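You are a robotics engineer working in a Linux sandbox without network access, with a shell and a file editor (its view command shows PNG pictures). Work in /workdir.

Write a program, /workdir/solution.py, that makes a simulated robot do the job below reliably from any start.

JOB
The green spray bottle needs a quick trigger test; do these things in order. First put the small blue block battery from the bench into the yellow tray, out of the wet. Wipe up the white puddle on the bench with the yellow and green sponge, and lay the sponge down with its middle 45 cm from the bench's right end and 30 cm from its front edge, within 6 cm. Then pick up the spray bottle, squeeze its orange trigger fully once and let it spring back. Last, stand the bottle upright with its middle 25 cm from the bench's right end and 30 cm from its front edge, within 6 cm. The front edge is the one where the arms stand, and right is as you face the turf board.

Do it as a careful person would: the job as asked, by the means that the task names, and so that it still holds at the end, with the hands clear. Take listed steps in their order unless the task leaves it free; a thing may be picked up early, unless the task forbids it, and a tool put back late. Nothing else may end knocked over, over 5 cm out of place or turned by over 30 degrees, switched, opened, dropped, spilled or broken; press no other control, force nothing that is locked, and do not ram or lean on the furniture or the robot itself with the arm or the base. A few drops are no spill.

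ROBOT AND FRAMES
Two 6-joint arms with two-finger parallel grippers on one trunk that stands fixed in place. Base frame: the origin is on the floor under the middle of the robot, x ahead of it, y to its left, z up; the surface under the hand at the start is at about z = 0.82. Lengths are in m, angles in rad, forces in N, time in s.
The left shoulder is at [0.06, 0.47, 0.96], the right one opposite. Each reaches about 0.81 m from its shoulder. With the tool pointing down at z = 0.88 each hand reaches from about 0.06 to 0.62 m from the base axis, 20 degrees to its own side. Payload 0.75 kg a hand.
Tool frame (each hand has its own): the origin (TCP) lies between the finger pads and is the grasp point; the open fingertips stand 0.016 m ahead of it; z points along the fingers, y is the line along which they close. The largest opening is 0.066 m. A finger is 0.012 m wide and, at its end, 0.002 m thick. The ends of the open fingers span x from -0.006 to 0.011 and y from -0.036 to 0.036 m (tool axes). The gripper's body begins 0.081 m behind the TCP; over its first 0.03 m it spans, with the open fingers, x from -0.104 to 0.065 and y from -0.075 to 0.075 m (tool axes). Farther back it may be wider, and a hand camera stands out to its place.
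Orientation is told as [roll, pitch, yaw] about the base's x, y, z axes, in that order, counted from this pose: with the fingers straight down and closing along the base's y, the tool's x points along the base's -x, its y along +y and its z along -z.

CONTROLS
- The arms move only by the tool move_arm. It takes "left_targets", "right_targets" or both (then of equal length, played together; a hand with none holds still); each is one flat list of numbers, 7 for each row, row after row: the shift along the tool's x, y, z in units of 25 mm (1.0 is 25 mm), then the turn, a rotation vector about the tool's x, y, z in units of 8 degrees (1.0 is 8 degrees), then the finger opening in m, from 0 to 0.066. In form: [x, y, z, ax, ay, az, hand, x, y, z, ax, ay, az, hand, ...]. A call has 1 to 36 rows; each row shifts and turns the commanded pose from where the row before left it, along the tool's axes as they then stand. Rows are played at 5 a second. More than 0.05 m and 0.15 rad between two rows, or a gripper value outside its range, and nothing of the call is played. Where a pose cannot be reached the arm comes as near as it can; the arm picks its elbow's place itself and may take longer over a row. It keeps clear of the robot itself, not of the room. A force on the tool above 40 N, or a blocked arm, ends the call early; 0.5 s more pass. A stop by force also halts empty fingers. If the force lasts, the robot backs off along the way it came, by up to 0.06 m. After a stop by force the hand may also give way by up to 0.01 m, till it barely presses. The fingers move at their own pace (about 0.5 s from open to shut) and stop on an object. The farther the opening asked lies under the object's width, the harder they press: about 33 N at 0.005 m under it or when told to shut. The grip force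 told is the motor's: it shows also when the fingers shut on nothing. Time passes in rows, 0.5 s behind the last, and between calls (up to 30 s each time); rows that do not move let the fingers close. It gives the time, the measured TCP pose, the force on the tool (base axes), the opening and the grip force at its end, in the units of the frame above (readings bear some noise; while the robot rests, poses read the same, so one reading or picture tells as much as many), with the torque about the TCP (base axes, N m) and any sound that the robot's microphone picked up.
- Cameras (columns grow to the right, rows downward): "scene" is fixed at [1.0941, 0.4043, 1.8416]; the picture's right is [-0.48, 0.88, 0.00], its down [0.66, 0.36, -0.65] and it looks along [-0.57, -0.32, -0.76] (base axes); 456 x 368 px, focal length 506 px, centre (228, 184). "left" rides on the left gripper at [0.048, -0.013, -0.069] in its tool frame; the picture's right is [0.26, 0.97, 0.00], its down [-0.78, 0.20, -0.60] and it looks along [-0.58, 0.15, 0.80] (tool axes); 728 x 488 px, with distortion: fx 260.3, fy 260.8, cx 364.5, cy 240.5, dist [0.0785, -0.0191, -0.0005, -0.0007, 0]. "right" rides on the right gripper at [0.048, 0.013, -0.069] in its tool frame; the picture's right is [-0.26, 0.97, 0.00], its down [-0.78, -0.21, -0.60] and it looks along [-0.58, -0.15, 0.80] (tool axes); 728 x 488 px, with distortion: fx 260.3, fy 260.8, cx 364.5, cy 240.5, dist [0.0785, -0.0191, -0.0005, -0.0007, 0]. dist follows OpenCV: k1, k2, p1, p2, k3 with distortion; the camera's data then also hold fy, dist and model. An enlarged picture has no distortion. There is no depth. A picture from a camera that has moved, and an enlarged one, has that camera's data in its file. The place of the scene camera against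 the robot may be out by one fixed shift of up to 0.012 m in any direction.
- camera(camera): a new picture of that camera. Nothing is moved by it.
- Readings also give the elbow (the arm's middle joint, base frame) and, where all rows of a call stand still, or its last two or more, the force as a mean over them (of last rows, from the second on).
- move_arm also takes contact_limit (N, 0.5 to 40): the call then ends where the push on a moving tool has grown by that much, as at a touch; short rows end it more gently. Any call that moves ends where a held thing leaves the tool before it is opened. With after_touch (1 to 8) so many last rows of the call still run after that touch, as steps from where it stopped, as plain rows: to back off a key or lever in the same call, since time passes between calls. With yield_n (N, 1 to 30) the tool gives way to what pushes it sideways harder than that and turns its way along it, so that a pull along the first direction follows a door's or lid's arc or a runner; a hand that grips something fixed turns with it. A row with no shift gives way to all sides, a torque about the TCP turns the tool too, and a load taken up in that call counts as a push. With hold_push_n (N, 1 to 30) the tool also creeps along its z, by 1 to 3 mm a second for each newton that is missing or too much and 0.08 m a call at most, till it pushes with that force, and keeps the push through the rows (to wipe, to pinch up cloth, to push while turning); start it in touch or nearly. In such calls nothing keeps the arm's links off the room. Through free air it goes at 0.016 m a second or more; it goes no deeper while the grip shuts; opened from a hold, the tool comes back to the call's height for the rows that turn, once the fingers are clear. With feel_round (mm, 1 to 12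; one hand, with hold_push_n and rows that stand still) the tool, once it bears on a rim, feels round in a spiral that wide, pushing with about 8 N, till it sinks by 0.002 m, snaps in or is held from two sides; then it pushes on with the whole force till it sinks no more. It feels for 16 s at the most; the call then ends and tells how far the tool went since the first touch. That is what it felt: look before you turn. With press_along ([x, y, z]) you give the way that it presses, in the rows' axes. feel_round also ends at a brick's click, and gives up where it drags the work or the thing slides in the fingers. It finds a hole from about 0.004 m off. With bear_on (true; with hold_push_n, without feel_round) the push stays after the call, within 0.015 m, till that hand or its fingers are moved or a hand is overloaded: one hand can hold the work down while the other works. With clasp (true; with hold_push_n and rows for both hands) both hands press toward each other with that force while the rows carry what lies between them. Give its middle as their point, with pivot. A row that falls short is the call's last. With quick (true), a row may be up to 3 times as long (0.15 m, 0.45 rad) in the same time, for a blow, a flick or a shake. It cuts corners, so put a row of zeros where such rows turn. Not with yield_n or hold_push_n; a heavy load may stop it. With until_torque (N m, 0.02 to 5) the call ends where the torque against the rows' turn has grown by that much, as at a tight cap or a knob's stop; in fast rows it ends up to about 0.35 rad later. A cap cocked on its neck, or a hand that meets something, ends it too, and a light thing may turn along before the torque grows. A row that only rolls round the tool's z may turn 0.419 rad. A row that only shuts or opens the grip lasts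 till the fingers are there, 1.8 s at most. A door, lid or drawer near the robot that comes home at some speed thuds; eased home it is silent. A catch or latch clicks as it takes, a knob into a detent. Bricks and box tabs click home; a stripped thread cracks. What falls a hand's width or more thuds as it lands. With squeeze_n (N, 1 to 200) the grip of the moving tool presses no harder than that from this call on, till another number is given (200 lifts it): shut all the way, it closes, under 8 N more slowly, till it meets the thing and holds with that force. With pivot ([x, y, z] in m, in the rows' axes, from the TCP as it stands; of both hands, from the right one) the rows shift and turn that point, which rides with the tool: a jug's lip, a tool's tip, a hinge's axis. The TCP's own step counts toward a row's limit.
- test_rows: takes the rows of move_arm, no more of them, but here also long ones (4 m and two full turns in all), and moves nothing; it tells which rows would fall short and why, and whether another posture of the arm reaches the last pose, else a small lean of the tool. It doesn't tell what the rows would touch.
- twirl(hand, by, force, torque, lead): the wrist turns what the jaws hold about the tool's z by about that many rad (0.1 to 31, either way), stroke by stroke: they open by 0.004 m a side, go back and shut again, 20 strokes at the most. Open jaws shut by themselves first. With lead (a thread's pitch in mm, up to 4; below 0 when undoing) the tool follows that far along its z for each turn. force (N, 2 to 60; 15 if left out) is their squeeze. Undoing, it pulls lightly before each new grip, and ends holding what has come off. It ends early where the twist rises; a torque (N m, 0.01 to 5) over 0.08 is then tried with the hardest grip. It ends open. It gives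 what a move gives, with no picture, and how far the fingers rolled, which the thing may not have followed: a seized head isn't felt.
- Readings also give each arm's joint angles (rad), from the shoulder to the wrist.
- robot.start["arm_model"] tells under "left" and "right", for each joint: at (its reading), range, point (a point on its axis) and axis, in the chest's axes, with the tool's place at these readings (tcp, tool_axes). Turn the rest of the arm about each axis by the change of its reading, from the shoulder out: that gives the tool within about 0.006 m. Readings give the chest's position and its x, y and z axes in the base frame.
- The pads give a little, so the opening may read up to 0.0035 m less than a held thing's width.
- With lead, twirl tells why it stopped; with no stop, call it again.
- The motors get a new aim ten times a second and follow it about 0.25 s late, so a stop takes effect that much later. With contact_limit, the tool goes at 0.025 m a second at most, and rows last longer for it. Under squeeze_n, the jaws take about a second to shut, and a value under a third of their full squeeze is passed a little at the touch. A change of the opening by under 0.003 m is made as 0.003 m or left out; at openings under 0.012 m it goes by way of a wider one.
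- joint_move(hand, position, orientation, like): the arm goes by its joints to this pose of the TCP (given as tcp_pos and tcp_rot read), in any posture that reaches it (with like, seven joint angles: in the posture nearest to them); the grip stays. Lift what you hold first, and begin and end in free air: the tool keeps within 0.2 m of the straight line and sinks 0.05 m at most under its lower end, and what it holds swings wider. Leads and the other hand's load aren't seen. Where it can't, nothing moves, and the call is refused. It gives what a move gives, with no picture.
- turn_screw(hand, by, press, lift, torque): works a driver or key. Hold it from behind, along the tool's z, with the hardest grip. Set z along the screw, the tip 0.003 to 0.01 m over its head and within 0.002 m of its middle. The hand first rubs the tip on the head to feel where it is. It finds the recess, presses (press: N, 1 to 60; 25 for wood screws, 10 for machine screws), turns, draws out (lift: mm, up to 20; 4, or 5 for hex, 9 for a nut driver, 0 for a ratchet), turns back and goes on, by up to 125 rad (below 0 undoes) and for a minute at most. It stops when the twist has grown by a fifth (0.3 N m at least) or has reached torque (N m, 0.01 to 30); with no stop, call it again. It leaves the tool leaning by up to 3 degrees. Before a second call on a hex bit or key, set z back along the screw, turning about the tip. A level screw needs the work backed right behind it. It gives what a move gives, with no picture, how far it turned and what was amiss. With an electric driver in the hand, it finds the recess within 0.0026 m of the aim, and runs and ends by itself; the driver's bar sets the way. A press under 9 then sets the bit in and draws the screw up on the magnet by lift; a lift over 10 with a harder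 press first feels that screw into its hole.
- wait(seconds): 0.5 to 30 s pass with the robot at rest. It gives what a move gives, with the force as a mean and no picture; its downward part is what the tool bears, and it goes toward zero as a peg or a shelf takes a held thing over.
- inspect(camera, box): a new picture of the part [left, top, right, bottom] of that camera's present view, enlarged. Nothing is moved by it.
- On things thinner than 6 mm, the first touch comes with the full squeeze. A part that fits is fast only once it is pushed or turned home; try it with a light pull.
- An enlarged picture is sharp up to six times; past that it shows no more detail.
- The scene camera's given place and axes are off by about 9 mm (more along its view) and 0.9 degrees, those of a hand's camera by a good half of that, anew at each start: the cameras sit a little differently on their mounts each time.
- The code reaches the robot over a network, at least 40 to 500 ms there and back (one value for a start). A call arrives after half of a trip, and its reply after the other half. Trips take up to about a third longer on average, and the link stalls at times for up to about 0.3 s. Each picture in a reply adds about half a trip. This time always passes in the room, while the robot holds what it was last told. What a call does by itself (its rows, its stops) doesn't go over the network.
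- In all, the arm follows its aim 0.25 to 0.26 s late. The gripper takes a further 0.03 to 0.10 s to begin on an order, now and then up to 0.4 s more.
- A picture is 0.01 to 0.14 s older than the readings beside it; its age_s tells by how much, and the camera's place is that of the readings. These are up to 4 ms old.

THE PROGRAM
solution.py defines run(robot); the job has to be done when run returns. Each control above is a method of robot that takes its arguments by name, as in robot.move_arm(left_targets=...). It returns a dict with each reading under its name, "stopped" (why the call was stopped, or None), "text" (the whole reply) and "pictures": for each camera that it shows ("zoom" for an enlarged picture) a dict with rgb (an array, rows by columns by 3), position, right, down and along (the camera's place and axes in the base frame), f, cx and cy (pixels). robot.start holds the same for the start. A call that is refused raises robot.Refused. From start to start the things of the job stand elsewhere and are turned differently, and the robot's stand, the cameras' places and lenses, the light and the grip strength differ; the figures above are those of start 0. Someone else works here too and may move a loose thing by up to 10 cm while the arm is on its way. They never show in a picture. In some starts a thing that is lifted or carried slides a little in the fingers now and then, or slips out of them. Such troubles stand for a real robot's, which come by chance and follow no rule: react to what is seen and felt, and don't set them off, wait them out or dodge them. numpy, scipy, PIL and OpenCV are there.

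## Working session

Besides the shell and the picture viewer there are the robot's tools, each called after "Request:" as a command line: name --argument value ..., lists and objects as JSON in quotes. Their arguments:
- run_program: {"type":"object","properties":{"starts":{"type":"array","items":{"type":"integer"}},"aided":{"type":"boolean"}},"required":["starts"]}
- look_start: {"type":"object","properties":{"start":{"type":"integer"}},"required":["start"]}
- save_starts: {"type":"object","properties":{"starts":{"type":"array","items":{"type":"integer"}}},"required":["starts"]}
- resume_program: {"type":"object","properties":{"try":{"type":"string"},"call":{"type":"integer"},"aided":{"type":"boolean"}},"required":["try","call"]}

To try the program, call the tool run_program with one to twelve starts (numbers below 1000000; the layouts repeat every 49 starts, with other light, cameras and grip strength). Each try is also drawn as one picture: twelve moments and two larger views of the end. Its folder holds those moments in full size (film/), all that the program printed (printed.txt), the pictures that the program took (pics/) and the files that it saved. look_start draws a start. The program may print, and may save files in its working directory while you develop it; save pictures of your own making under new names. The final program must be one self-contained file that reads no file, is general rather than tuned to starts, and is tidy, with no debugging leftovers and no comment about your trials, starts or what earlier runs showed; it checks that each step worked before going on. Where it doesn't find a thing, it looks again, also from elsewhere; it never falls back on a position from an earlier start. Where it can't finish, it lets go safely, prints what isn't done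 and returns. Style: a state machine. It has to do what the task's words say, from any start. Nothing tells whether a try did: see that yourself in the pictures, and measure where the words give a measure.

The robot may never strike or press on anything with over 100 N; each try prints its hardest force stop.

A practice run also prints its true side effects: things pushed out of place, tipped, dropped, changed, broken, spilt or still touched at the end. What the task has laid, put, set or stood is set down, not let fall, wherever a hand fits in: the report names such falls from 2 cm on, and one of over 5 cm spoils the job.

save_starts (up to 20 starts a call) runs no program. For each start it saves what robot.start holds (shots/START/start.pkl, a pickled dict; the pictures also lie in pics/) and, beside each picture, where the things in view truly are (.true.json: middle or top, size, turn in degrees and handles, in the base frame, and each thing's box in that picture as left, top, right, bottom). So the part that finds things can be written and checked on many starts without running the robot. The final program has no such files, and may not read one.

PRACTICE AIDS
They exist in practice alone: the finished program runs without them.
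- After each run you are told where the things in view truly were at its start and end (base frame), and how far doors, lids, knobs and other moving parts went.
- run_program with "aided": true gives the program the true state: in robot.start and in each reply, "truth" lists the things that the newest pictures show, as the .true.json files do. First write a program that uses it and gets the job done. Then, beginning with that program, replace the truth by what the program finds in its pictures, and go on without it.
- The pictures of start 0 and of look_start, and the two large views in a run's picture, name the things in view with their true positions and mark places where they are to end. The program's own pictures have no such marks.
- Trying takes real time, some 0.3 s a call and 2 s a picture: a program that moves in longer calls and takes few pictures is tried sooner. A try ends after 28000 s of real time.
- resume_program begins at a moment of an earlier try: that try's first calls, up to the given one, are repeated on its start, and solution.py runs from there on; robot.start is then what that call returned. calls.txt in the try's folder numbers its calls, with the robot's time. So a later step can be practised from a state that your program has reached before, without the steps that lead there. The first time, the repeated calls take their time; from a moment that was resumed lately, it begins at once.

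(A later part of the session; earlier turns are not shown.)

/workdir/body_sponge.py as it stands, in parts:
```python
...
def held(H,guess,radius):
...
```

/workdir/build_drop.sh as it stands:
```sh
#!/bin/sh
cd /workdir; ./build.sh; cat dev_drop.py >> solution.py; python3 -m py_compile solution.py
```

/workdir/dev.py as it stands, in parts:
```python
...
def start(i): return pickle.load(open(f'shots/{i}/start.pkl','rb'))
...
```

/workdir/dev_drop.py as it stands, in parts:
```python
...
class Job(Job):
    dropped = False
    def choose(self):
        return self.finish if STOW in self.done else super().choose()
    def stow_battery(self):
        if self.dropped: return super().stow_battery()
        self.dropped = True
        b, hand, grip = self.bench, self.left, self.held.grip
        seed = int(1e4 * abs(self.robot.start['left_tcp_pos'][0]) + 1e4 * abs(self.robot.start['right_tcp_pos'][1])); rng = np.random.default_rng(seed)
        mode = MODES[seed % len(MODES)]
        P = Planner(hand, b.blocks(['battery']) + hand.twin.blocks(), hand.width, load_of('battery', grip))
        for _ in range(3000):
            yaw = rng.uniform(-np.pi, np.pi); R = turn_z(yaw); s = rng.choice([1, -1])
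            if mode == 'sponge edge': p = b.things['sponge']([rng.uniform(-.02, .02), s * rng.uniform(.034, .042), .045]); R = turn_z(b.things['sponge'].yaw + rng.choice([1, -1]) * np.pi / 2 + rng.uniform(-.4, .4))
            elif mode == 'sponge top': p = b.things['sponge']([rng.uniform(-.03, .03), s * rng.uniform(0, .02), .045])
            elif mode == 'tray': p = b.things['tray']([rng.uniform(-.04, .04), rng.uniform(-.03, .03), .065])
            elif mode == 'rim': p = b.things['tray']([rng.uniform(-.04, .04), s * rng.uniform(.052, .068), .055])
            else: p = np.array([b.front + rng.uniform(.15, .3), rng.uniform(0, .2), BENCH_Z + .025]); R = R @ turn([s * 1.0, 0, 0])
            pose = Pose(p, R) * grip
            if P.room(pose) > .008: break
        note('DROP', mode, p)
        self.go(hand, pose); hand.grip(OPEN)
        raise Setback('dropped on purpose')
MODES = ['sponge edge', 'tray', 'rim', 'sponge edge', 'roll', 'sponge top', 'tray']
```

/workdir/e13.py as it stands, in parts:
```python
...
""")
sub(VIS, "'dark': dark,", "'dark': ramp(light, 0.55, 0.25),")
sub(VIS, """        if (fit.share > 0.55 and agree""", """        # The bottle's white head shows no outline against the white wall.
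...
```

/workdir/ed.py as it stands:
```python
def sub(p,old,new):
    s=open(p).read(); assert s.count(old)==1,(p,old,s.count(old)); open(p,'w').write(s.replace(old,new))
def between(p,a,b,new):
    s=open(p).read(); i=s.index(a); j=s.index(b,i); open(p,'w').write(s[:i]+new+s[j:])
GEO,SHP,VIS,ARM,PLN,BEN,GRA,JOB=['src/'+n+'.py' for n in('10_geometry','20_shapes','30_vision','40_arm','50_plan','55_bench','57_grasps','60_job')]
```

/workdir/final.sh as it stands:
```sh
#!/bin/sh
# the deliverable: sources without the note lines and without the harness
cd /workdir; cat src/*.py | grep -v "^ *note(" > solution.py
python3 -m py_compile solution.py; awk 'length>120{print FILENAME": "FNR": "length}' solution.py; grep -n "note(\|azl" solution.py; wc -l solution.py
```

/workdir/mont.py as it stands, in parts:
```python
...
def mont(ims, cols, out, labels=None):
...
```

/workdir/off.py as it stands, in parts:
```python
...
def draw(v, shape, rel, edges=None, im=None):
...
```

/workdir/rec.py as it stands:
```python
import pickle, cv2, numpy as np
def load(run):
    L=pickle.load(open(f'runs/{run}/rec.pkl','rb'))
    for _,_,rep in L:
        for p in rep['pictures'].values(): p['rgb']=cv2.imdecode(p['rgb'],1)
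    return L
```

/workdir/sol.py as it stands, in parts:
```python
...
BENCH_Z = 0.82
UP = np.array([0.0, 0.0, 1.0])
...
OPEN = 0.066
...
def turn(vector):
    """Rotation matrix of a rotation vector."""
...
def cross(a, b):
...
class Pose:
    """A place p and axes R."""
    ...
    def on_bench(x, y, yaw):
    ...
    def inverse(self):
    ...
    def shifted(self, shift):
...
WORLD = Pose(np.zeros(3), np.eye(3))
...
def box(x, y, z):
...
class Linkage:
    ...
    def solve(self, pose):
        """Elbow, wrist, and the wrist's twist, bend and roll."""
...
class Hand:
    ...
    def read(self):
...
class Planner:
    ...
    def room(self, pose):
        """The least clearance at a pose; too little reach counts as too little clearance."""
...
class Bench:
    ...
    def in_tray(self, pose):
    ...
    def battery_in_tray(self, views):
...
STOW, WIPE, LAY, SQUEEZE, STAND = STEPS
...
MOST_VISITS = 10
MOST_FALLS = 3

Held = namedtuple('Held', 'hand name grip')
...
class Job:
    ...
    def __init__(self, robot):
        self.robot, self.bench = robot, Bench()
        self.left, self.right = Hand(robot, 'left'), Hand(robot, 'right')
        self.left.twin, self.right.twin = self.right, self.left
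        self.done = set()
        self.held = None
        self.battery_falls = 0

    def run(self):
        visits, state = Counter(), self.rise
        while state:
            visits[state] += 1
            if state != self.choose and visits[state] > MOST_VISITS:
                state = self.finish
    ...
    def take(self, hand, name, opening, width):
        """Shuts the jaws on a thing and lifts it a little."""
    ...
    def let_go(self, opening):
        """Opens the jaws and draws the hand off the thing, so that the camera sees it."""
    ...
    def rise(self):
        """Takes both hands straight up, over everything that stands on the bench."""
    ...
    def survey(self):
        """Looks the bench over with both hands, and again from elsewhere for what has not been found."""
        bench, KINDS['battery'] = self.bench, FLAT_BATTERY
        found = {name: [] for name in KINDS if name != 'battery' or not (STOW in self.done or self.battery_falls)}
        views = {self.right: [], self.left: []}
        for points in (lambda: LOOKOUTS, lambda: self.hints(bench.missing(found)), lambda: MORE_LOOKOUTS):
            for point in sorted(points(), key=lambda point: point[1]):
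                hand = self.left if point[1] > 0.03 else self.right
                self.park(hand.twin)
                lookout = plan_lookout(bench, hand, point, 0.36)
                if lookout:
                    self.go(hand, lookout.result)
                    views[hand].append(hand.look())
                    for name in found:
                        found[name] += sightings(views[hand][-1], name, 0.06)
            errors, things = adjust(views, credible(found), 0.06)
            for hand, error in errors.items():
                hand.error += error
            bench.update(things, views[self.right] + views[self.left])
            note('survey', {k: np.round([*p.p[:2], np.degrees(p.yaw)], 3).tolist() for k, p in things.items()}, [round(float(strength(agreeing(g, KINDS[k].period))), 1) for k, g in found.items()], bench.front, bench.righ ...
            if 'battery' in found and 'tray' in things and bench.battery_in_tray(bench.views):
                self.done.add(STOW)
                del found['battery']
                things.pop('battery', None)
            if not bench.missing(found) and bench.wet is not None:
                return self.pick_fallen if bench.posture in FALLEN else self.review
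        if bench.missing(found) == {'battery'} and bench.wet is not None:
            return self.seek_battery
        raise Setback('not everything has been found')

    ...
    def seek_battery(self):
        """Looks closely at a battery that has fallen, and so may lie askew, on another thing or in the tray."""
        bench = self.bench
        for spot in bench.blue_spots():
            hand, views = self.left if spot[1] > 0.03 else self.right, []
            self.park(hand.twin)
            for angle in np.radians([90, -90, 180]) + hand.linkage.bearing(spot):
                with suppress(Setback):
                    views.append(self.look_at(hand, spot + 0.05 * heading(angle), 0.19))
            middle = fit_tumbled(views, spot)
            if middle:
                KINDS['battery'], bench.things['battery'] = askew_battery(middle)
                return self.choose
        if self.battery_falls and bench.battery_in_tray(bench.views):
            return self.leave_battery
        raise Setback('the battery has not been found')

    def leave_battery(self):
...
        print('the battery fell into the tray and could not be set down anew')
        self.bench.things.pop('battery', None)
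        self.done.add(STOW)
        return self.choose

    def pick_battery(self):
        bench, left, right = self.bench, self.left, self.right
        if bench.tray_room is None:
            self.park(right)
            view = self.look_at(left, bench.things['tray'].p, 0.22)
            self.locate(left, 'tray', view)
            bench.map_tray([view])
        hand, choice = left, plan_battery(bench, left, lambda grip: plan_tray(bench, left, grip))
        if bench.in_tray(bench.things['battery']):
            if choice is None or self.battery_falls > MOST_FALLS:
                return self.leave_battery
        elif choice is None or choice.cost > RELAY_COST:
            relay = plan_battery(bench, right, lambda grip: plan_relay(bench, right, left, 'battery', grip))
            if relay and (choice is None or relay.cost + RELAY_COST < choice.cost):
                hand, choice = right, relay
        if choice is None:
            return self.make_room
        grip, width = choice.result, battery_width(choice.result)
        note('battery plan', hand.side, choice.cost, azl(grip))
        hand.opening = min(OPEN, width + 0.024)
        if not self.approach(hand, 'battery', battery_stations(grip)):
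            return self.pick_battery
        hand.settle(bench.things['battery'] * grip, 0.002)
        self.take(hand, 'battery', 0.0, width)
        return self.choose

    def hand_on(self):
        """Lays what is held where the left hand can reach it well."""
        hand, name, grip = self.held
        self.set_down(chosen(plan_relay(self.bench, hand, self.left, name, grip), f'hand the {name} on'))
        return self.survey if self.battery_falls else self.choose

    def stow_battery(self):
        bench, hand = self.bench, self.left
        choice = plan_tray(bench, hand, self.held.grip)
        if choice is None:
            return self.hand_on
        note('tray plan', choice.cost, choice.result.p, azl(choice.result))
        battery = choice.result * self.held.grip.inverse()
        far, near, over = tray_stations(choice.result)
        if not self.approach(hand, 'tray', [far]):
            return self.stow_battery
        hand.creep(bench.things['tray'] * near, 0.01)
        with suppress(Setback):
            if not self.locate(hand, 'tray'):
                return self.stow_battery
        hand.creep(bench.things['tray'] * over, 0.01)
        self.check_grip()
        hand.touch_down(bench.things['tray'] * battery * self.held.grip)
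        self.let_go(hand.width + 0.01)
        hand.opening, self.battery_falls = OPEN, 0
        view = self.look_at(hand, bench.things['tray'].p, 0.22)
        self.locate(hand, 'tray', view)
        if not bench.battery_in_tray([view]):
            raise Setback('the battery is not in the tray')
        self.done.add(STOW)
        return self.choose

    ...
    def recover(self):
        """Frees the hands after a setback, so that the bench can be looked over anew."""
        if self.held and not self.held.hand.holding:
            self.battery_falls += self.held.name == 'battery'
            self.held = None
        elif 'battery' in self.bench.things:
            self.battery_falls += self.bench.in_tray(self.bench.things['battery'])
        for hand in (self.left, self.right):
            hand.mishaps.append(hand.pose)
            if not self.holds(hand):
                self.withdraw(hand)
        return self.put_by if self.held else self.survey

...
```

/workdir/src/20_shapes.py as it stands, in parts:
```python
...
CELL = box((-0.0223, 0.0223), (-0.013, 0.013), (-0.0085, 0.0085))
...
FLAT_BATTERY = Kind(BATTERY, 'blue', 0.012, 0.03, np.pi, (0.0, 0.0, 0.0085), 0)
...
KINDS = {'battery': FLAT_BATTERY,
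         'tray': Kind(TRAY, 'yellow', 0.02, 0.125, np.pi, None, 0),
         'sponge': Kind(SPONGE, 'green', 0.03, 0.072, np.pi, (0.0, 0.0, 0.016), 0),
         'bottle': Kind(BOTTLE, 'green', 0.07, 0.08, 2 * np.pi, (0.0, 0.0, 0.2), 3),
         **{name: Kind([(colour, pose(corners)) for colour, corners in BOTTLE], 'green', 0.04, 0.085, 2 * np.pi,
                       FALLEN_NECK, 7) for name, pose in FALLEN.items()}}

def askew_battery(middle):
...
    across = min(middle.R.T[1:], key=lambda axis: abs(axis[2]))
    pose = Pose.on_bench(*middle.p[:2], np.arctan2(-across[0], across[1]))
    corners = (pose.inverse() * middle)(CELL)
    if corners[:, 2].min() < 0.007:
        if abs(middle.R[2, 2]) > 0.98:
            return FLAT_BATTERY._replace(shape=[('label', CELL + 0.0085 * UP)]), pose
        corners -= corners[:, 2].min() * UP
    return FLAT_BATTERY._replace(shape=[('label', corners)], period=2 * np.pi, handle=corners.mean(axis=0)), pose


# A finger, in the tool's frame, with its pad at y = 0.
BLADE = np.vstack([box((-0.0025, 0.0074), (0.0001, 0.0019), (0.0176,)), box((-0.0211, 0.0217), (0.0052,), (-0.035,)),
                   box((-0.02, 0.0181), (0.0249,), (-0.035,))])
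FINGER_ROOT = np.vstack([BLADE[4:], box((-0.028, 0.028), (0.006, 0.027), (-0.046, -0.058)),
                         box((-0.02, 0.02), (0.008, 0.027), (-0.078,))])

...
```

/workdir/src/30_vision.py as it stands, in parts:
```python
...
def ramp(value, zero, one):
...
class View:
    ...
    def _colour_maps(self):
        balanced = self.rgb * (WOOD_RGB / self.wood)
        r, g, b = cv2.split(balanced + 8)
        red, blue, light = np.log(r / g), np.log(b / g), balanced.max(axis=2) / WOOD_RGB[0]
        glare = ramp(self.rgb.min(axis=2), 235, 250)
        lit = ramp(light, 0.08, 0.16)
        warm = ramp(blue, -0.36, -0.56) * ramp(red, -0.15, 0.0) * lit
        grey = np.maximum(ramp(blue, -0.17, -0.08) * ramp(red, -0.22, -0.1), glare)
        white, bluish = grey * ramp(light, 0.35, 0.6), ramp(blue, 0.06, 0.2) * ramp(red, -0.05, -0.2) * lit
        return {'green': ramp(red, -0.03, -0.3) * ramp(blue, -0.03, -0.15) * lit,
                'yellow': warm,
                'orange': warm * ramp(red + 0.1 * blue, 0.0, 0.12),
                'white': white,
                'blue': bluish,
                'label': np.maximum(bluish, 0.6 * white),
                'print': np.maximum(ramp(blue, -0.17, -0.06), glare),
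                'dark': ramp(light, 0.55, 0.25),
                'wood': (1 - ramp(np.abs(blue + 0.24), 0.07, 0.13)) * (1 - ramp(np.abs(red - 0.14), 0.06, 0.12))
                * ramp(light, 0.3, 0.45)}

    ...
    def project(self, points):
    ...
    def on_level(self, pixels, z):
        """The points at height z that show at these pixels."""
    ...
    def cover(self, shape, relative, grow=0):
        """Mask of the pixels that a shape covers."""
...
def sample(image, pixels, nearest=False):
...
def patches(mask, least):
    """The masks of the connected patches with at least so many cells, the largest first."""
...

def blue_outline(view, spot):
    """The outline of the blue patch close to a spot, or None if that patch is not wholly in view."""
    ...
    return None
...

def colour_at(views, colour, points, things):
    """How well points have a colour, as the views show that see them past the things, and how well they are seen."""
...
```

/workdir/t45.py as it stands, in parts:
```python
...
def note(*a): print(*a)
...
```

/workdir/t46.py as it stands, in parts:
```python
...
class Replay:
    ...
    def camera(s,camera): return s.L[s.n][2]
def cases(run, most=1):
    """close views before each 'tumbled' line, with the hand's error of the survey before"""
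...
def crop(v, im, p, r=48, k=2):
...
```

View /workdir/v/z.png

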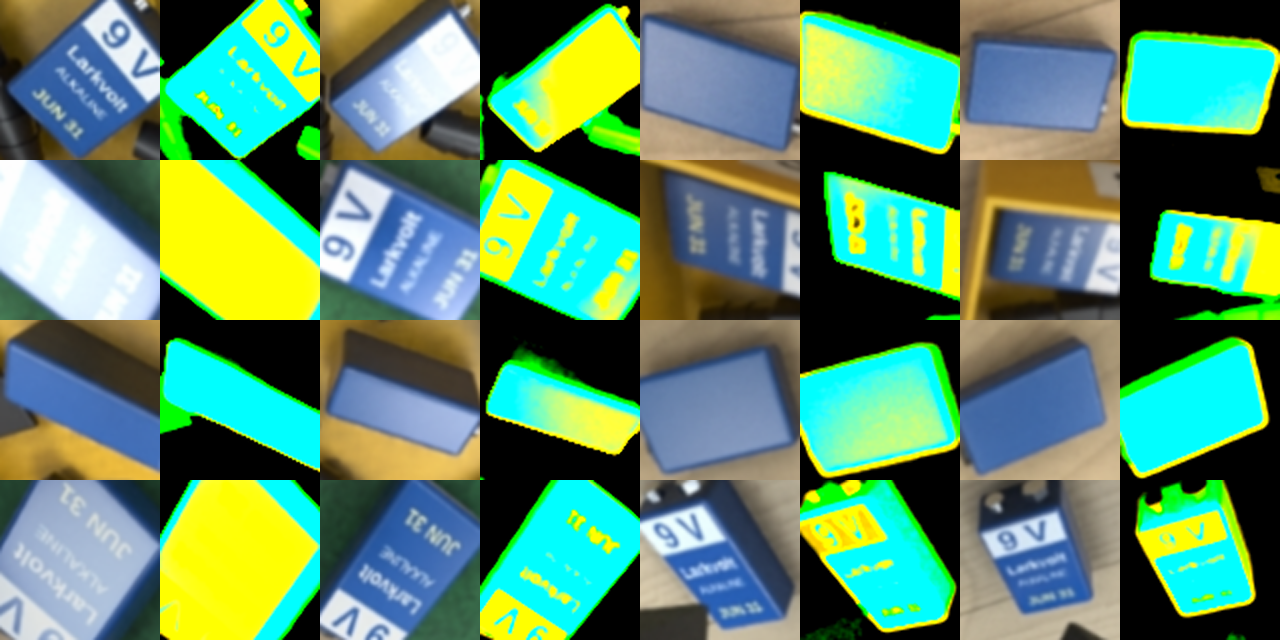

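```bash
cd /workdir; cat > e14.py <<'EOF'
from ed import *
between(VIS, "def blue_outline(", "def colour_at(", '''def blue_middle(views, spot):
    """The point near a spot at which the sight lines to a blue patch cross, or None."""
    offs, eyes = [], []
    for view in views:
        near = view.cover([('blue', box(*[(-0.05, 0.05)] * 3))], view.camera.inverse() * WORLD.shifted(spot))
        blue = (view.colour['blue'] > 0.4).astype(np.uint8) & view.seen & near
        for patch in patches(cv2.dilate(blue, np.ones((15, 15), np.uint8)), 600)[:1]:
            ray = view.on_level(np.argwhere(patch).mean(axis=0)[::-1], BENCH_Z) - view.camera.p
            offs.append(np.eye(3) - np.outer(ray, ray) / (ray @ ray))
            eyes.append(offs[-1] @ view.camera.p)
    return np.linalg.solve(sum(offs), sum(eyes)) if len(offs) > 1 else None


def face_votes(view):
    """For each pixel, how well it would fit the battery's upper faces, and its sides, which mirror what is near."""
    upper = 2 * np.maximum(view.colour['blue'], 0.8 * view.colour['white']) - 1
    side = np.maximum(upper, 1.3 * view.colour['case'] - 1)
    return cv2.GaussianBlur((np.dstack([upper, side]) * view.seen[..., None]).astype(np.float32), (0, 0), 1.5)


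def face_score(view, votes, middles, turns):
    """For each pose of the battery, the votes that its visible faces cover."""
    half, total = CELL.max(axis=0), 0.0
    spread = np.array(list(product(np.linspace(-0.85, 0.85, 7), repeat=2)))
    for k in range(3):
        normals = turns[..., k] * np.sign(((view.camera.p - middles) * turns[..., k]).sum(axis=1, keepdims=True))
        centres = middles + half[k] * normals
        points = centres[:, None] + spread @ np.delete(turns * half, k, axis=2).transpose(0, 2, 1)
        upper, side = sample(votes, view.project(points)).mean(axis=1).T
        sight_line = view.camera.p - centres
        area = np.maximum((sight_line * normals).sum(axis=1), 0) / np.linalg.norm(sight_line, axis=1) ** 3
        total += area * 4 * np.delete(half, k).prod() * (side + (upper - side) * ramp(normals[:, 2], 0.3, 0.6) * (k > 0))
    return total


def fit_tumbled(views, spot):
    """The pose of the battery's middle, however it lies, by a random search in close views; or None."""
    middle, random = blue_middle(views, spot), np.random.default_rng(0)
    if middle is None:
        return None
    votes = [face_votes(view) for view in views]
    middles, turns = np.tile(middle - 0.005 * UP, (30, 1)), np.tile(np.eye(3), (30, 1, 1))
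    for step in np.r_[8, np.geomspace(1, 0.06, 24)]:
        nudges = random.normal(size=(30, 60, 6)) * random.uniform(size=(30, 60, 1))
        nudges[:, 0] = 0
        middles = (middles[:, None] + 0.006 * min(step, 1) * nudges[..., :3]).reshape(-1, 3)
        turns = Rotation.from_rotvec(0.4 * step * nudges[..., 3:].reshape(-1, 3)).as_matrix() @ turns.repeat(60, axis=0)
        sunk = np.maximum(BENCH_Z - 0.004 - middles[:, 2] + np.abs(turns[:, 2]) @ CELL.max(axis=0), 0)
        scores = sum(face_score(view, vote, middles, turns) for view, vote in zip(views, votes)) - 2 * sunk
        best = scores.reshape(30, 60).argmax(axis=1) + 60 * np.arange(30)
        middles, turns, scores = middles[best], turns[best], scores[best]
    k = np.argmax(scores)
    note('tumbled', middle, middles[k], turns[k][2], scores[k])
    return Pose(middles[k], turns[k]) if scores[k] > 0.015 else None


''')
sub(VIS, """        white, bluish = grey * ramp(light, 0.35, 0.6), ramp(blue, 0.06, 0.2) * ramp(red, -0.05, -0.2) * lit
        return {'green': ramp(red, -0.03, -0.3) * ramp(blue, -0.03, -0.15) * lit,
""", """        green = ramp(red, -0.03, -0.3) * ramp(blue, -0.03, -0.15) * lit
        bluish = ramp(blue, 0.06, 0.2) * ramp(red, -0.05, -0.2) * lit
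        white, dark = grey * ramp(light, 0.35, 0.6), ramp(light, 0.55, 0.25)
        printed = np.maximum(ramp(blue, -0.17, -0.06), glare)
        case = np.maximum(printed, dark * (1 - warm) * (1 - green))
        return {'green': green,
""")
sub(VIS, "'label': np.maximum(bluish, 0.6 * white),", "'case': case,\n                'label': 0.6 * case + 0.4 * np.maximum(bluish, white),")
sub(VIS, "'print': np.maximum(ramp(blue, -0.17, -0.06), glare),", "'print': printed,")
sub(VIS, "'dark': ramp(light, 0.55, 0.25),", "'dark': dark,")
EOF
python3 e14.py; cat > t47.py <<'EOF'
from t46 import *
import time
off.note=lambda *a: print(*a)
ims=[]
for r in sys.argv[1:]:
  for V,spot in cases(r):
    t=time.time(); print(r,end=' '); p=fit_tumbled(V,spot)
    for v in V:
        ims.append(crop(v,draw(v,[('label',CELL)],v.camera.inverse()*p),p.p,53,2)[::1,::1])
print(time.time()-t)
mont(ims,6,'v/z.png')
EOF
python3 t47.py 032_start{1,2,3,4,6,7,9,17}
```

```text
032_start1 tumbled [0.546 0.307 0.84 ] [0.547 0.309 0.838] [0.095 0.169 0.981] 0.06709842779704837
032_start2 tumbled [0.446 0.286 0.839] [0.448 0.285 0.835] [ 0.073 -0.141  0.987] 0.09015916459517148
032_start3 tumbled [0.338 0.341 0.863] [0.335 0.339 0.867] [-0.013 -0.163  0.986] 0.12038451650318345
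032_start4 tumbled [0.514 0.172 0.841] [0.521 0.175 0.835] [-0.094  0.79  -0.606] 0.051127652149816516
032_start6 tumbled [0.564 0.313 0.851] [0.568 0.313 0.836] [0.079 0.994 0.08 ] 0.054560252817208735
032_start7 tumbled [0.33  0.111 0.834] [0.331 0.11  0.83 ] [0.17  0.097 0.981] 0.08786031417427491
032_start9 tumbled [0.36  0.255 0.871] [0.363 0.25  0.869] [-0.014  0.049  0.999] 0.11014919725246658
032_start17 tumbled [0.5   0.053 0.835] [0.503 0.052 0.831] [-0.044 -0.047  0.998] 0.06470073976463792
1.379270315170288
```

View /workdir/v/z.png

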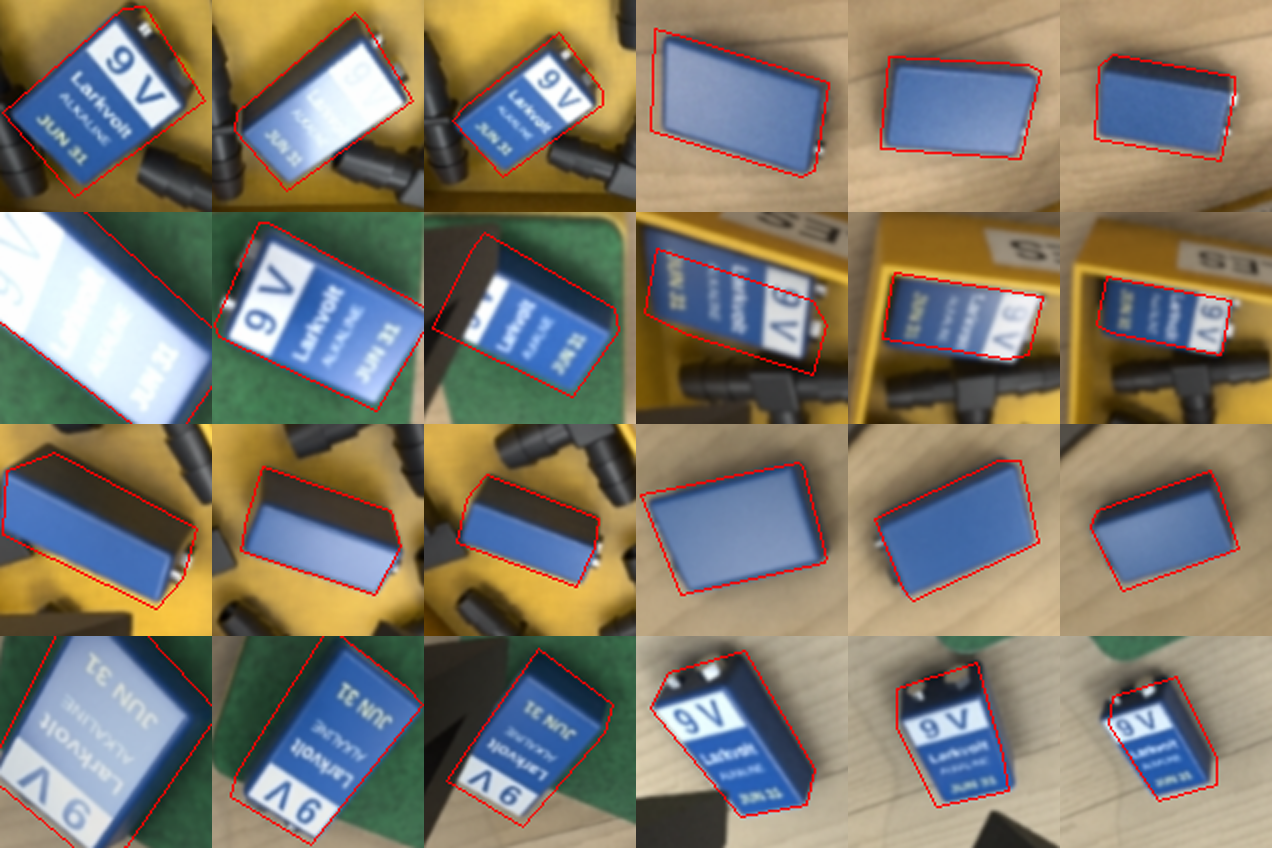

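```bash
cd /workdir; cat > e15.py <<'EOF'
from ed import *
between(SHP, "def askew_battery", "# A finger, in the tool's frame", '''def askew_battery(middle):
    """The Kind and the pose on the bench of a battery whose middle is at a pose, however that is turned."""
    upmost = max(*middle.R.T, *-middle.R.T, key=lambda axis: axis[2])
    level = upmost[2] > 0.965
    if level:
        middle = Pose(middle.p, turn(cross(upmost, UP)) @ middle.R)
    across = min(middle.R.T[1:], key=lambda axis: abs(axis[2]))
    pose = Pose.on_bench(*middle.p[:2], np.arctan2(-across[0], across[1]))
    corners = (pose.inverse() * middle)(CELL)
    lowest = corners[:, 2].min()
    # A close fit comes out a little high; what is that near to the bench lies on it.
    corners -= (lowest if lowest < 0.011 else 0.004) * UP
    return FLAT_BATTERY._replace(shape=[('label', corners)], period=np.pi if level else 2 * np.pi,
                                 handle=corners.mean(axis=0)), pose


''')
sub(VIS, """        total += area * 4 * np.delete(half, k).prod() * (side + (upper - side) * ramp(normals[:, 2], 0.3, 0.6) * (k > 0))
""", """        upward = ramp(normals[:, 2], 0.3, 0.6) if k else 0.0
        total += area * 4 * np.delete(half, k).prod() * (side + upward * (upper - side))
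""")
sub(JOB, """        self.battery_falls = 0

    def run(self):
        visits, state = Counter(), self.rise
        while state:
            visits[state] += 1
            if state != self.choose and visits[state] > MOST_VISITS:""", """        self.battery_upset = self.battery_laid = False
        self.visits = Counter()

    def run(self):
        state = self.rise
        while state:
            self.visits[state] += 1
            if state != self.choose and self.visits[state] > MOST_VISITS:""")
sub(JOB, "not (STOW in self.done or self.battery_falls)}", "not (STOW in self.done or self.battery_upset)}")
sub(JOB, "if 'battery' in found and 'tray' in things and bench.battery_in_tray(bench.views):",
         "if self.battery_laid and 'battery' in found and 'tray' in things and bench.battery_in_tray(bench.views):")
sub(JOB, "if self.battery_falls and bench.battery_in_tray(bench.views):", "if bench.battery_in_tray(bench.views):")
sub(JOB, '''        """A battery that has fallen into the tray and cannot be taken up again stays as it lies."""
        print('the battery fell into the tray and could not be set down anew')
''', '''        """The battery stays as it lies in the tray: it was laid there, or it fell there and cannot be taken up."""
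        if not self.battery_laid:
            print('the battery fell into the tray and could not be set down anew')
''')
sub(JOB, "if choice is None or self.battery_falls > MOST_FALLS:", "if choice is None or self.battery_laid or self.visits[self.seek_battery] > MOST_VISITS / 2:")
sub(JOB, "MOST_FALLS = 3\n", "")
sub(JOB, """        self.take(hand, 'battery', 0.0, width)
""", """        self.battery_laid = False
        self.take(hand, 'battery', 0.0, width)
""")
sub(JOB, """        self.let_go(hand.width + 0.01)
        hand.opening, self.battery_falls = OPEN, 0
""", """        self.battery_laid = True
        self.let_go(hand.width + 0.01)
        hand.opening = OPEN
""")
sub(JOB, "return self.survey if self.battery_falls else self.choose", "return self.choose if KINDS[name] is FLAT_BATTERY else self.survey")
sub(JOB, """        if self.held and not self.held.hand.holding:
            self.battery_falls += self.held.name == 'battery'
            self.held = None
        elif 'battery' in self.bench.things:
            self.battery_falls += self.bench.in_tray(self.bench.things['battery'])
""", """        self.battery_upset = 'battery' in (*self.bench.things, self.held and self.held.name)
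        if self.held and not self.held.hand.holding:
            self.held = None
""")
EOF
python3 e15.py; ./final.sh; python3 lint.py
python3 - <<'EOF'
s=open('/workdir/dev_drop.py').read()
s=s.replace("s * rng.uniform(.034, .042), .045]","s * rng.uniform(.033, .038), .039]").replace("if P.room(pose) > .008","if P.room(pose) > .003")
s=s.replace("p = np.array([b.front + rng.uniform(.15, .3), rng.uniform(0, .2), BENCH_Z + .025]); R = R @ turn([s * 1.0, 0, 0])","p = np.array([b.front + rng.uniform(.15, .3), rng.uniform(0, .2), BENCH_Z + .025]); R = R @ turn([s * 1.15, 0, 0])")
s=s.replace("MODES = ['sponge edge', 'tray', 'rim', 'sponge edge', 'roll', 'sponge top', 'tray']","MODES = ['sponge edge', 'tray', 'rim', 'sponge edge', 'roll', 'sponge top', 'tray']")
s=s.replace("        if self.dropped: return","        if self.dropped or self.robot.start['time'] > 1: return").replace("    dropped = False\n","    dropped = False\n    def rise(self):\n        self.battery_upset = self.robot.start['time'] > 1\n        return super().rise()\n")
open('/workdir/dev_drop.py','w').write(s)
EOF
./build_drop.sh
```

```text
2043 solution.py
undefined set()
```

Request:
resume_program --try "031_start213" --call 74

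```text
start 213: the program crashed; ended at 131 s after 0 calls; force stops 0; side effects: battery new was dropped, not set down; sponge was laid on the spill, not wiped over it; block battery was let fall 6 cm into its place; picture: runs/033_start213/film.png
truly, at the start (base frame, m): block battery middle [0.516, -0.091, 0.828], turned -19.0 degrees; samples tray middle [0.514, 0.284, 0.84], turned -57.0 degrees; sponge middle [0.408, 0.098, 0.836]; bench top top [0.615, 0.32, 0.82], turned -90.0 degrees; small spray bottle trigger middle [0.405, -0.281, 1.0], turned to -0.0 degrees (shut 0.0, open 20.0); small spray bottle middle [0.436, -0.284, 0.932], turned -6.0 degrees; barbed tee middle [0.51, 0.248, 0.831], turned -57.0 degrees; barbed elbow middle [0.474, 0.304, 0.831], turned -58.0 degrees; filter head middle [0.7, -0.18, 0.917], turned -90.0 degrees; sprinkler cap with the brown nozzle middle [0.705, -0.085, 0.946], turned -90.0 degrees; barbed end stop middle [0.56, 0.267, 0.831], turned -67.0 degrees; pipe offcut middle [0.38, 0.4, 0.828], turned -90.0 degrees; barbed joiner middle [0.525, 0.326, 0.831], turned -49.0 degrees; sprinkler riser with the brown nozzle middle [0.705, -0.085, 0.9], slid to -0.0 (shut 0.0, open 0.08)
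truly, at the end (base frame, m): block battery middle [0.401, 0.151, 0.842], turned 37.0 degrees; samples tray middle [0.514, 0.284, 0.84], turned -57.0 degrees; sponge middle [0.408, 0.097, 0.836]; bench top top [0.615, 0.32, 0.82], turned -90.0 degrees; small spray bottle trigger middle [0.405, -0.281, 1.0], turned to -0.0 degrees (shut 0.0, open 20.0); small spray bottle middle [0.436, -0.284, 0.932], turned -6.0 degrees; pipe offcut middle [0.38, 0.4, 0.828], turned -90.0 degrees; measuring jug middle [0.36, 0.635, 0.892], turned -90.0 degrees; barbed elbow middle [0.474, 0.304, 0.831], turned -58.0 degrees; barbed joiner middle [0.525, 0.326, 0.831], turned -49.0 degrees; barbed tee middle [0.51, 0.248, 0.831], turned -57.0 degrees; barbed end stop middle [0.56, 0.267, 0.831], turned -67.0 degrees
truly, parts that move: small spray bottle trigger turns from 0 (shut) to 20 (open) degrees: -0 at the start, -0 to -0 on the way, -0 at the end; sprinkler riser with the brown nozzle slides from 0 (shut) to 80 (open) mm: -0 at the start, -0 to -0 on the way, -0 at the end; sprinkler riser with the green nozzle slides from 0 (shut) to 45 (open) mm: -0 at the start, -0 to -0 on the way, -0 at the end
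Traceback (most recent call last):
  File "solution.py", line 2084, in run
    try: _run(_Rec(robot))
         ~~~~^^^^^^^^^^^^^
  File "solution.py", line 2060, in run
    Job(robot).run()
    ~~~^^^^^^^
  File "solution.py", line 1516, in __init__
    self.left, self.right = Hand(robot, 'left'), Hand(robot, 'right')
                            ~~~~^^^^^^^^^^^^^^^
  File "solution.py", line 796, in __init__
    view = View(robot.start['pictures'][side])
                ~~~~~~~~~~~~~~~~~~~~~~~^^^^^^
KeyError: 'left'
```

Request:
run_program --starts '[1,2,3,6,7,17]'

```text
start 1: the program ran to its end; ended at 114 s after 75 calls; force stops 0; side effects: sponge was laid on the spill, not wiped over it; picture: runs/034_start1/film.png
truly, at the start (base frame, m): block battery middle [0.57, 0.2, 0.828], turned 7.0 degrees; samples tray middle [0.521, 0.311, 0.84], turned 174.0 degrees; sponge middle [0.284, 0.145, 0.836]; bench top top [0.615, 0.37, 0.82], turned -90.0 degrees; small spray bottle trigger middle [0.432, -0.28, 1.0], turned to -0.0 degrees (shut 0.0, open 20.0); small spray bottle middle [0.455, -0.259, 0.932], turned 43.0 degrees; measuring jug middle [0.36, 0.685, 0.892], turned -90.0 degrees; insulating tape middle [0.545, 0.685, 0.829], turned -90.0 degrees; cross screwdriver middle [0.545, 0.87, 0.835], turned -86.0 degrees; pipe offcut middle [0.38, 0.45, 0.828], turned -90.0 degrees; filter head middle [0.7, -0.13, 0.917], turned -90.0 degrees; station module middle [0.656, 0.73, 0.837], turned -93.0 degrees; sprinkler cap with the brown nozzle middle [0.705, -0.035, 0.946], turned -90.0 degrees; station module middle [0.668, 0.794, 0.837], turned -76.0 degrees; station module middle [0.653, 0.86, 0.837], turned -96.0 degrees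; filter bowl middle [0.7, -0.13, 0.861], turned -90.0 degrees
truly, at the end (base frame, m): block battery middle [0.523, 0.312, 0.831], turned 8.0 degrees; samples tray middle [0.522, 0.311, 0.84], turned 174.0 degrees; sponge middle [0.284, 0.145, 0.836]; bench top top [0.615, 0.37, 0.82], turned -90.0 degrees; small spray bottle trigger middle [0.432, -0.28, 1.0], turned to -0.0 degrees (shut 0.0, open 20.0); small spray bottle middle [0.455, -0.259, 0.932], turned 43.0 degrees; pipe offcut middle [0.38, 0.45, 0.828], turned -90.0 degrees; barbed tee middle [0.496, 0.334, 0.831], turned -171.0 degrees; barbed end stop middle [0.481, 0.286, 0.831], turned 168.0 degrees; barbed joiner middle [0.548, 0.275, 0.831], turned 179.0 degrees; barbed elbow middle [0.57, 0.322, 0.831], turned 175.0 degrees
truly, parts that move: small spray bottle trigger turns from 0 (shut) to 20 (open) degrees: -0 at the start, -0 to -0 on the way, -0 at the end; sprinkler riser with the brown nozzle slides from 0 (shut) to 80 (open) mm: -0 at the start, -0 to -0 on the way, -0 at the end; sprinkler riser with the green nozzle slides from 0 (shut) to 45 (open) mm: -0 at the start, -0 to -0 on the way, -0 at the end
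stow_battery: dropped on purpose
not done: wipe up the puddle
not done: lay the sponge in its place
not done: squeeze the trigger
not done: stand the bottle in its place

start 2: the program ran to its end; ended at 140 s after 86 calls; force stops 0; side effects: sponge was laid on the spill, not wiped over it; picture: runs/034_start2/film.png
truly, at the start (base frame, m): block battery middle [0.59, 0.165, 0.828], turned -96.0 degrees; samples tray middle [0.557, 0.315, 0.84], turned -78.0 degrees; sponge middle [0.397, 0.197, 0.836]; bench top top [0.615, 0.37, 0.82], turned -90.0 degrees; small spray bottle middle [0.279, -0.199, 0.932], turned 10.0 degrees; barbed tee middle [0.541, 0.283, 0.831], turned -78.0 degrees; barbed elbow middle [0.527, 0.347, 0.831], turned -78.0 degrees; barbed end stop middle [0.594, 0.283, 0.831], turned -88.0 degrees; pipe offcut middle [0.405, 0.45, 0.828], turned -90.0 degrees; barbed joiner middle [0.582, 0.351, 0.831], turned -70.0 degrees; catch cup middle [0.72, 0.14, 0.868], turned -90.0 degrees; filter head middle [0.725, -0.13, 0.917], turned -90.0 degrees; catch cup middle [0.73, 0.24, 0.868], turned -90.0 degrees; sprinkler cap with the brown nozzle middle [0.73, -0.035, 0.946], turned -90.0 degrees; sprinkler riser with the brown nozzle middle [0.73, -0.035, 0.9], slid to -0.0 (shut 0.0, open 0.08); sprinkler cap with the green nozzle middle [0.735, 0.035, 0.911], turned -90.0 degrees
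truly, at the end (base frame, m): block battery middle [0.552, 0.325, 0.831], turned 42.0 degrees; samples tray middle [0.558, 0.315, 0.84], turned -78.0 degrees; sponge middle [0.371, 0.197, 0.836]; bench top top [0.615, 0.37, 0.82], turned -90.0 degrees; small spray bottle trigger middle [0.248, -0.205, 1.0], turned to -0.0 degrees (shut 0.0, open 20.0); small spray bottle middle [0.279, -0.199, 0.932], turned 10.0 degrees; pipe offcut middle [0.405, 0.45, 0.828], turned -90.0 degrees; barbed elbow middle [0.527, 0.347, 0.831], turned -79.0 degrees; measuring jug middle [0.36, 0.685, 0.892], turned -90.0 degrees; barbed tee middle [0.542, 0.282, 0.831], turned -78.0 degrees; barbed joiner middle [0.583, 0.351, 0.831], turned -70.0 degrees; barbed end stop middle [0.595, 0.283, 0.831], turned -88.0 degrees
truly, parts that move: sprinkler riser with the brown nozzle slides from 0 (shut) to 80 (open) mm: -0 at the start, -0 to -0 on the way, -0 at the end; sprinkler riser with the green nozzle slides from 0 (shut) to 45 (open) mm: -0 at the start, -0 to -0 on the way, -0 at the end; small spray bottle trigger turns from 0 (shut) to 20 (open) degrees: -0 at the start, -0 to -0 on the way, -0 at the end; station one bleed lever turns from 0 (shut) to 90 (open) degrees: 0 at the start, 0 to 0 on the way, 0 at the end
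stow_battery: dropped on purpose
not done: wipe up the puddle
not done: lay the sponge in its place
not done: squeeze the trigger
not done: stand the bottle in its place

start 3: the program ran to its end; ended at 134 s after 73 calls; force stops 0; side effects: sponge was laid on the spill, not wiped over it; picture: runs/034_start3/film.png
truly, at the start (base frame, m): block battery middle [0.65, 0.142, 0.828], turned 159.0 degrees; samples tray middle [0.583, 0.437, 0.84], turned 77.0 degrees; sponge middle [0.355, 0.33, 0.836]; bench top top [0.615, 0.47, 0.82], turned -90.0 degrees; small spray bottle trigger middle [0.328, -0.122, 1.0], turned to -0.0 degrees (shut 0.0, open 20.0); small spray bottle middle [0.326, -0.153, 0.932], turned -94.0 degrees; barbed joiner middle [0.545, 0.415, 0.831], turned 85.0 degrees; barbed elbow middle [0.597, 0.395, 0.831], turned 77.0 degrees; pipe offcut middle [0.392, 0.55, 0.828], turned -90.0 degrees; barbed end stop middle [0.563, 0.481, 0.831], turned 67.0 degrees; catch cup middle [0.707, 0.24, 0.868], turned -90.0 degrees; sprinkler cap with the green nozzle middle [0.722, 0.135, 0.911], turned -90.0 degrees; sprinkler cap with the brown nozzle middle [0.717, 0.065, 0.946], turned -90.0 degrees; barbed tee middle [0.612, 0.459, 0.831], turned 77.0 degrees; sprinkler riser with the green nozzle middle [0.722, 0.135, 0.882], slid to -0.0 (shut 0.0, open 0.045); catch cup middle [0.717, 0.34, 0.868], turned -90.0 degrees
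truly, at the end (base frame, m): block battery middle [0.581, 0.425, 0.831], turned 94.0 degrees; samples tray middle [0.584, 0.433, 0.84], turned 77.0 degrees; sponge middle [0.355, 0.33, 0.836]; bench top top [0.615, 0.47, 0.82], turned -90.0 degrees; small spray bottle trigger middle [0.328, -0.122, 1.0], turned to -0.0 degrees (shut 0.0, open 20.0); small spray bottle middle [0.326, -0.153, 0.932], turned -94.0 degrees; pipe offcut middle [0.392, 0.55, 0.828], turned -90.0 degrees; barbed joiner middle [0.546, 0.413, 0.831], turned 85.0 degrees; barbed end stop middle [0.564, 0.478, 0.831], turned 67.0 degrees; barbed elbow middle [0.597, 0.393, 0.831], turned 77.0 degrees
truly, parts that move: small spray bottle trigger turns from 0 (shut) to 20 (open) degrees: -0 at the start, -0 to -0 on the way, -0 at the end; sprinkler riser with the green nozzle slides from 0 (shut) to 45 (open) mm: -0 at the start, -0 to -0 on the way, -0 at the end; sprinkler riser with the brown nozzle slides from 0 (shut) to 80 (open) mm: -0 at the start, -0 to -0 on the way, -0 at the end
stow_battery: dropped on purpose
not done: wipe up the puddle
not done: lay the sponge in its place
not done: squeeze the trigger
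not done: stand the bottle in its place

start 6: the program ran to its end; ended at 525 s after 264 calls; force stops 0; side effects: sponge was laid on the spill, not wiped over it; block battery was let fall 5 cm into its place; picture: runs/034_start6/film.png
truly, at the start (base frame, m): block battery middle [0.585, -0.003, 0.828], turned -122.0 degrees; samples tray middle [0.579, 0.31, 0.84], turned -151.0 degrees; sponge middle [0.364, 0.223, 0.836]; bench top top [0.615, 0.37, 0.82], turned -90.0 degrees; small spray bottle trigger middle [0.342, -0.124, 1.0], turned to -0.0 degrees (shut 0.0, open 20.0); small spray bottle middle [0.373, -0.123, 0.932], turned 2.0 degrees; barbed end stop middle [0.559, 0.265, 0.831], turned -161.0 degrees; barbed tee middle [0.543, 0.316, 0.831], turned -151.0 degrees; pipe offcut middle [0.405, 0.45, 0.828], turned -90.0 degrees; barbed joiner middle [0.621, 0.297, 0.831], turned -143.0 degrees; filter head middle [0.725, -0.13, 0.917], turned -90.0 degrees; barbed elbow middle [0.601, 0.348, 0.831], turned -151.0 degrees; sprinkler cap with the brown nozzle middle [0.73, -0.035, 0.946], turned -90.0 degrees; sprinkler riser with the brown nozzle middle [0.73, -0.035, 0.9], slid to -0.0 (shut 0.0, open 0.08); catch cup middle [0.72, 0.14, 0.868], turned -90.0 degrees; filter bowl middle [0.725, -0.13, 0.861], turned -90.0 degrees
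truly, at the end (base frame, m): block battery middle [0.587, 0.324, 0.844], turned 25.0 degrees; samples tray middle [0.59, 0.32, 0.84], turned -152.0 degrees; sponge middle [0.364, 0.223, 0.836]; bench top top [0.615, 0.37, 0.82], turned -90.0 degrees; small spray bottle trigger middle [0.342, -0.124, 1.0], turned to -0.0 degrees (shut 0.0, open 20.0); small spray bottle middle [0.373, -0.123, 0.932], turned 2.0 degrees; pipe offcut middle [0.405, 0.45, 0.828], turned -90.0 degrees; barbed tee middle [0.537, 0.309, 0.831], turned 162.0 degrees; barbed end stop middle [0.568, 0.273, 0.831], turned -162.0 degrees; barbed elbow middle [0.623, 0.367, 0.831], turned -153.0 degrees
truly, parts that move: small spray bottle trigger turns from 0 (shut) to 20 (open) degrees: -0 at the start, -0 to -0 on the way, -0 at the end; sprinkler riser with the brown nozzle slides from 0 (shut) to 80 (open) mm: -0 at the start, -0 to -0 on the way, -0 at the end; sprinkler riser with the green nozzle slides from 0 (shut) to 45 (open) mm: -0 at the start, -0 to -0 on the way, -0 at the end; station one bleed lever turns from 0 (shut) to 90 (open) degrees: 0 at the start, 0 to 0 on the way, 0 at the end; station one diaphragm stem slides from 0 (shut) to 6 (open) mm: -0 at the start, -0 to -0 on the way, -0 at the end; drip timer door turns from 0 (shut) to 115 (open) degrees: 0 at the start, 0 to 0 on the way, 0 at the end
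stow_battery: dropped on purpose
pick_battery: the jaws missed the battery
pick_battery: the left arm stopped in row 6 (left hand): the held thing left the tool; the commanded pose is now the measured one
stow_battery: the tray is not in sight
stow_battery: the tray is not in sight
not done: wipe up the puddle
not done: lay the sponge in its place
not done: squeeze the trigger
not done: stand the bottle in its place

start 7: the program ran to its end; ended at 122 s after 76 calls; force stops 0; side effects: sponge was laid on the spill, not wiped over it; picture: runs/034_start7/film.png
truly, at the start (base frame, m): block battery middle [0.602, -0.022, 0.828], turned 36.0 degrees; samples tray middle [0.589, 0.371, 0.84], turned 49.0 degrees; sponge middle [0.371, 0.198, 0.836]; bench top top [0.665, 0.37, 0.82], turned -90.0 degrees; small spray bottle trigger middle [0.37, -0.22, 1.0], turned to -0.0 degrees (shut 0.0, open 20.0); small spray bottle middle [0.382, -0.192, 0.932], turned 67.0 degrees; barbed elbow middle [0.581, 0.327, 0.831], turned 48.0 degrees; barbed joiner middle [0.545, 0.37, 0.831], turned 57.0 degrees; pipe offcut middle [0.43, 0.45, 0.828], turned -90.0 degrees; barbed tee middle [0.625, 0.377, 0.831], turned 49.0 degrees; barbed end stop middle [0.593, 0.42, 0.831], turned 39.0 degrees
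truly, at the end (base frame, m): block battery middle [0.588, 0.366, 0.831], turned -116.0 degrees; samples tray middle [0.596, 0.37, 0.84], turned 48.0 degrees; sponge middle [0.371, 0.198, 0.836]; bench top top [0.665, 0.37, 0.82], turned -90.0 degrees; small spray bottle trigger middle [0.37, -0.22, 1.0], turned to -0.0 degrees (shut 0.0, open 20.0); small spray bottle middle [0.382, -0.192, 0.932], turned 67.0 degrees; pipe offcut middle [0.43, 0.45, 0.828], turned -90.0 degrees; measuring jug middle [0.41, 0.685, 0.892], turned -90.0 degrees; barbed joiner middle [0.552, 0.369, 0.831], turned 58.0 degrees; barbed elbow middle [0.588, 0.326, 0.831], turned 48.0 degrees; barbed end stop middle [0.6, 0.418, 0.831], turned 38.0 degrees
truly, parts that move: small spray bottle trigger turns from 0 (shut) to 20 (open) degrees: -0 at the start, -0 to -0 on the way, -0 at the end; sprinkler riser with the green nozzle slides from 0 (shut) to 45 (open) mm: -0 at the start, -0 to -0 on the way, -0 at the end; sprinkler riser with the brown nozzle slides from 0 (shut) to 80 (open) mm: -0 at the start, -0 to -0 on the way, -0 at the end
stow_battery: dropped on purpose
not done: wipe up the puddle
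not done: lay the sponge in its place
not done: squeeze the trigger
not done: stand the bottle in its place

start 17: the program ran to its end; ended at 189 s after 85 calls; force stops 0; side effects: sponge was laid on the spill, not wiped over it; picture: runs/034_start17/film.png
truly, at the start (base frame, m): block battery middle [0.516, -0.091, 0.828], turned -19.0 degrees; samples tray middle [0.514, 0.284, 0.84], turned -57.0 degrees; sponge middle [0.408, 0.098, 0.836]; small spray bottle trigger middle [0.405, -0.281, 1.0], turned to -0.0 degrees (shut 0.0, open 20.0); small spray bottle middle [0.436, -0.284, 0.932], turned -6.0 degrees; barbed tee middle [0.51, 0.248, 0.831], turned -57.0 degrees; barbed elbow middle [0.474, 0.304, 0.831], turned -58.0 degrees; barbed end stop middle [0.56, 0.267, 0.831], turned -67.0 degrees; pipe offcut middle [0.38, 0.4, 0.828], turned -90.0 degrees; barbed joiner middle [0.525, 0.326, 0.831], turned -49.0 degrees; filter head middle [0.7, -0.18, 0.917], turned -90.0 degrees; sprinkler cap with the brown nozzle middle [0.705, -0.085, 0.946], turned -90.0 degrees; sprinkler riser with the brown nozzle middle [0.705, -0.085, 0.9], slid to -0.0 (shut 0.0, open 0.08); catch cup middle [0.695, 0.09, 0.868], turned -90.0 degrees; sprinkler cap with the green nozzle middle [0.71, -0.015, 0.911], turned -90.0 degrees
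truly, at the end (base frame, m): block battery middle [0.508, 0.292, 0.836], turned 157.0 degrees; samples tray middle [0.515, 0.284, 0.84], turned -58.0 degrees; sponge middle [0.408, 0.098, 0.836]; bench top top [0.615, 0.32, 0.82], turned -90.0 degrees; small spray bottle trigger middle [0.405, -0.281, 1.0], turned to -0.0 degrees (shut 0.0, open 20.0); small spray bottle middle [0.436, -0.284, 0.932], turned -6.0 degrees; pipe offcut middle [0.38, 0.4, 0.828], turned -90.0 degrees; barbed elbow middle [0.475, 0.303, 0.831], turned -58.0 degrees; barbed joiner middle [0.526, 0.326, 0.831], turned -50.0 degrees; barbed tee middle [0.51, 0.248, 0.831], turned -58.0 degrees; barbed end stop middle [0.56, 0.267, 0.831], turned -68.0 degrees
truly, parts that move: small spray bottle trigger turns from 0 (shut) to 20 (open) degrees: -0 at the start, -0 to -0 on the way, -0 at the end; sprinkler riser with the brown nozzle slides from 0 (shut) to 80 (open) mm: -0 at the start, -0 to -0 on the way, -0 at the end; sprinkler riser with the green nozzle slides from 0 (shut) to 45 (open) mm: -0 at the start, -0 to -0 on the way, -0 at the end
stow_battery: dropped on purpose
not done: wipe up the puddle
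not done: lay the sponge in its place
not done: squeeze the trigger
not done: stand the bottle in its place
```

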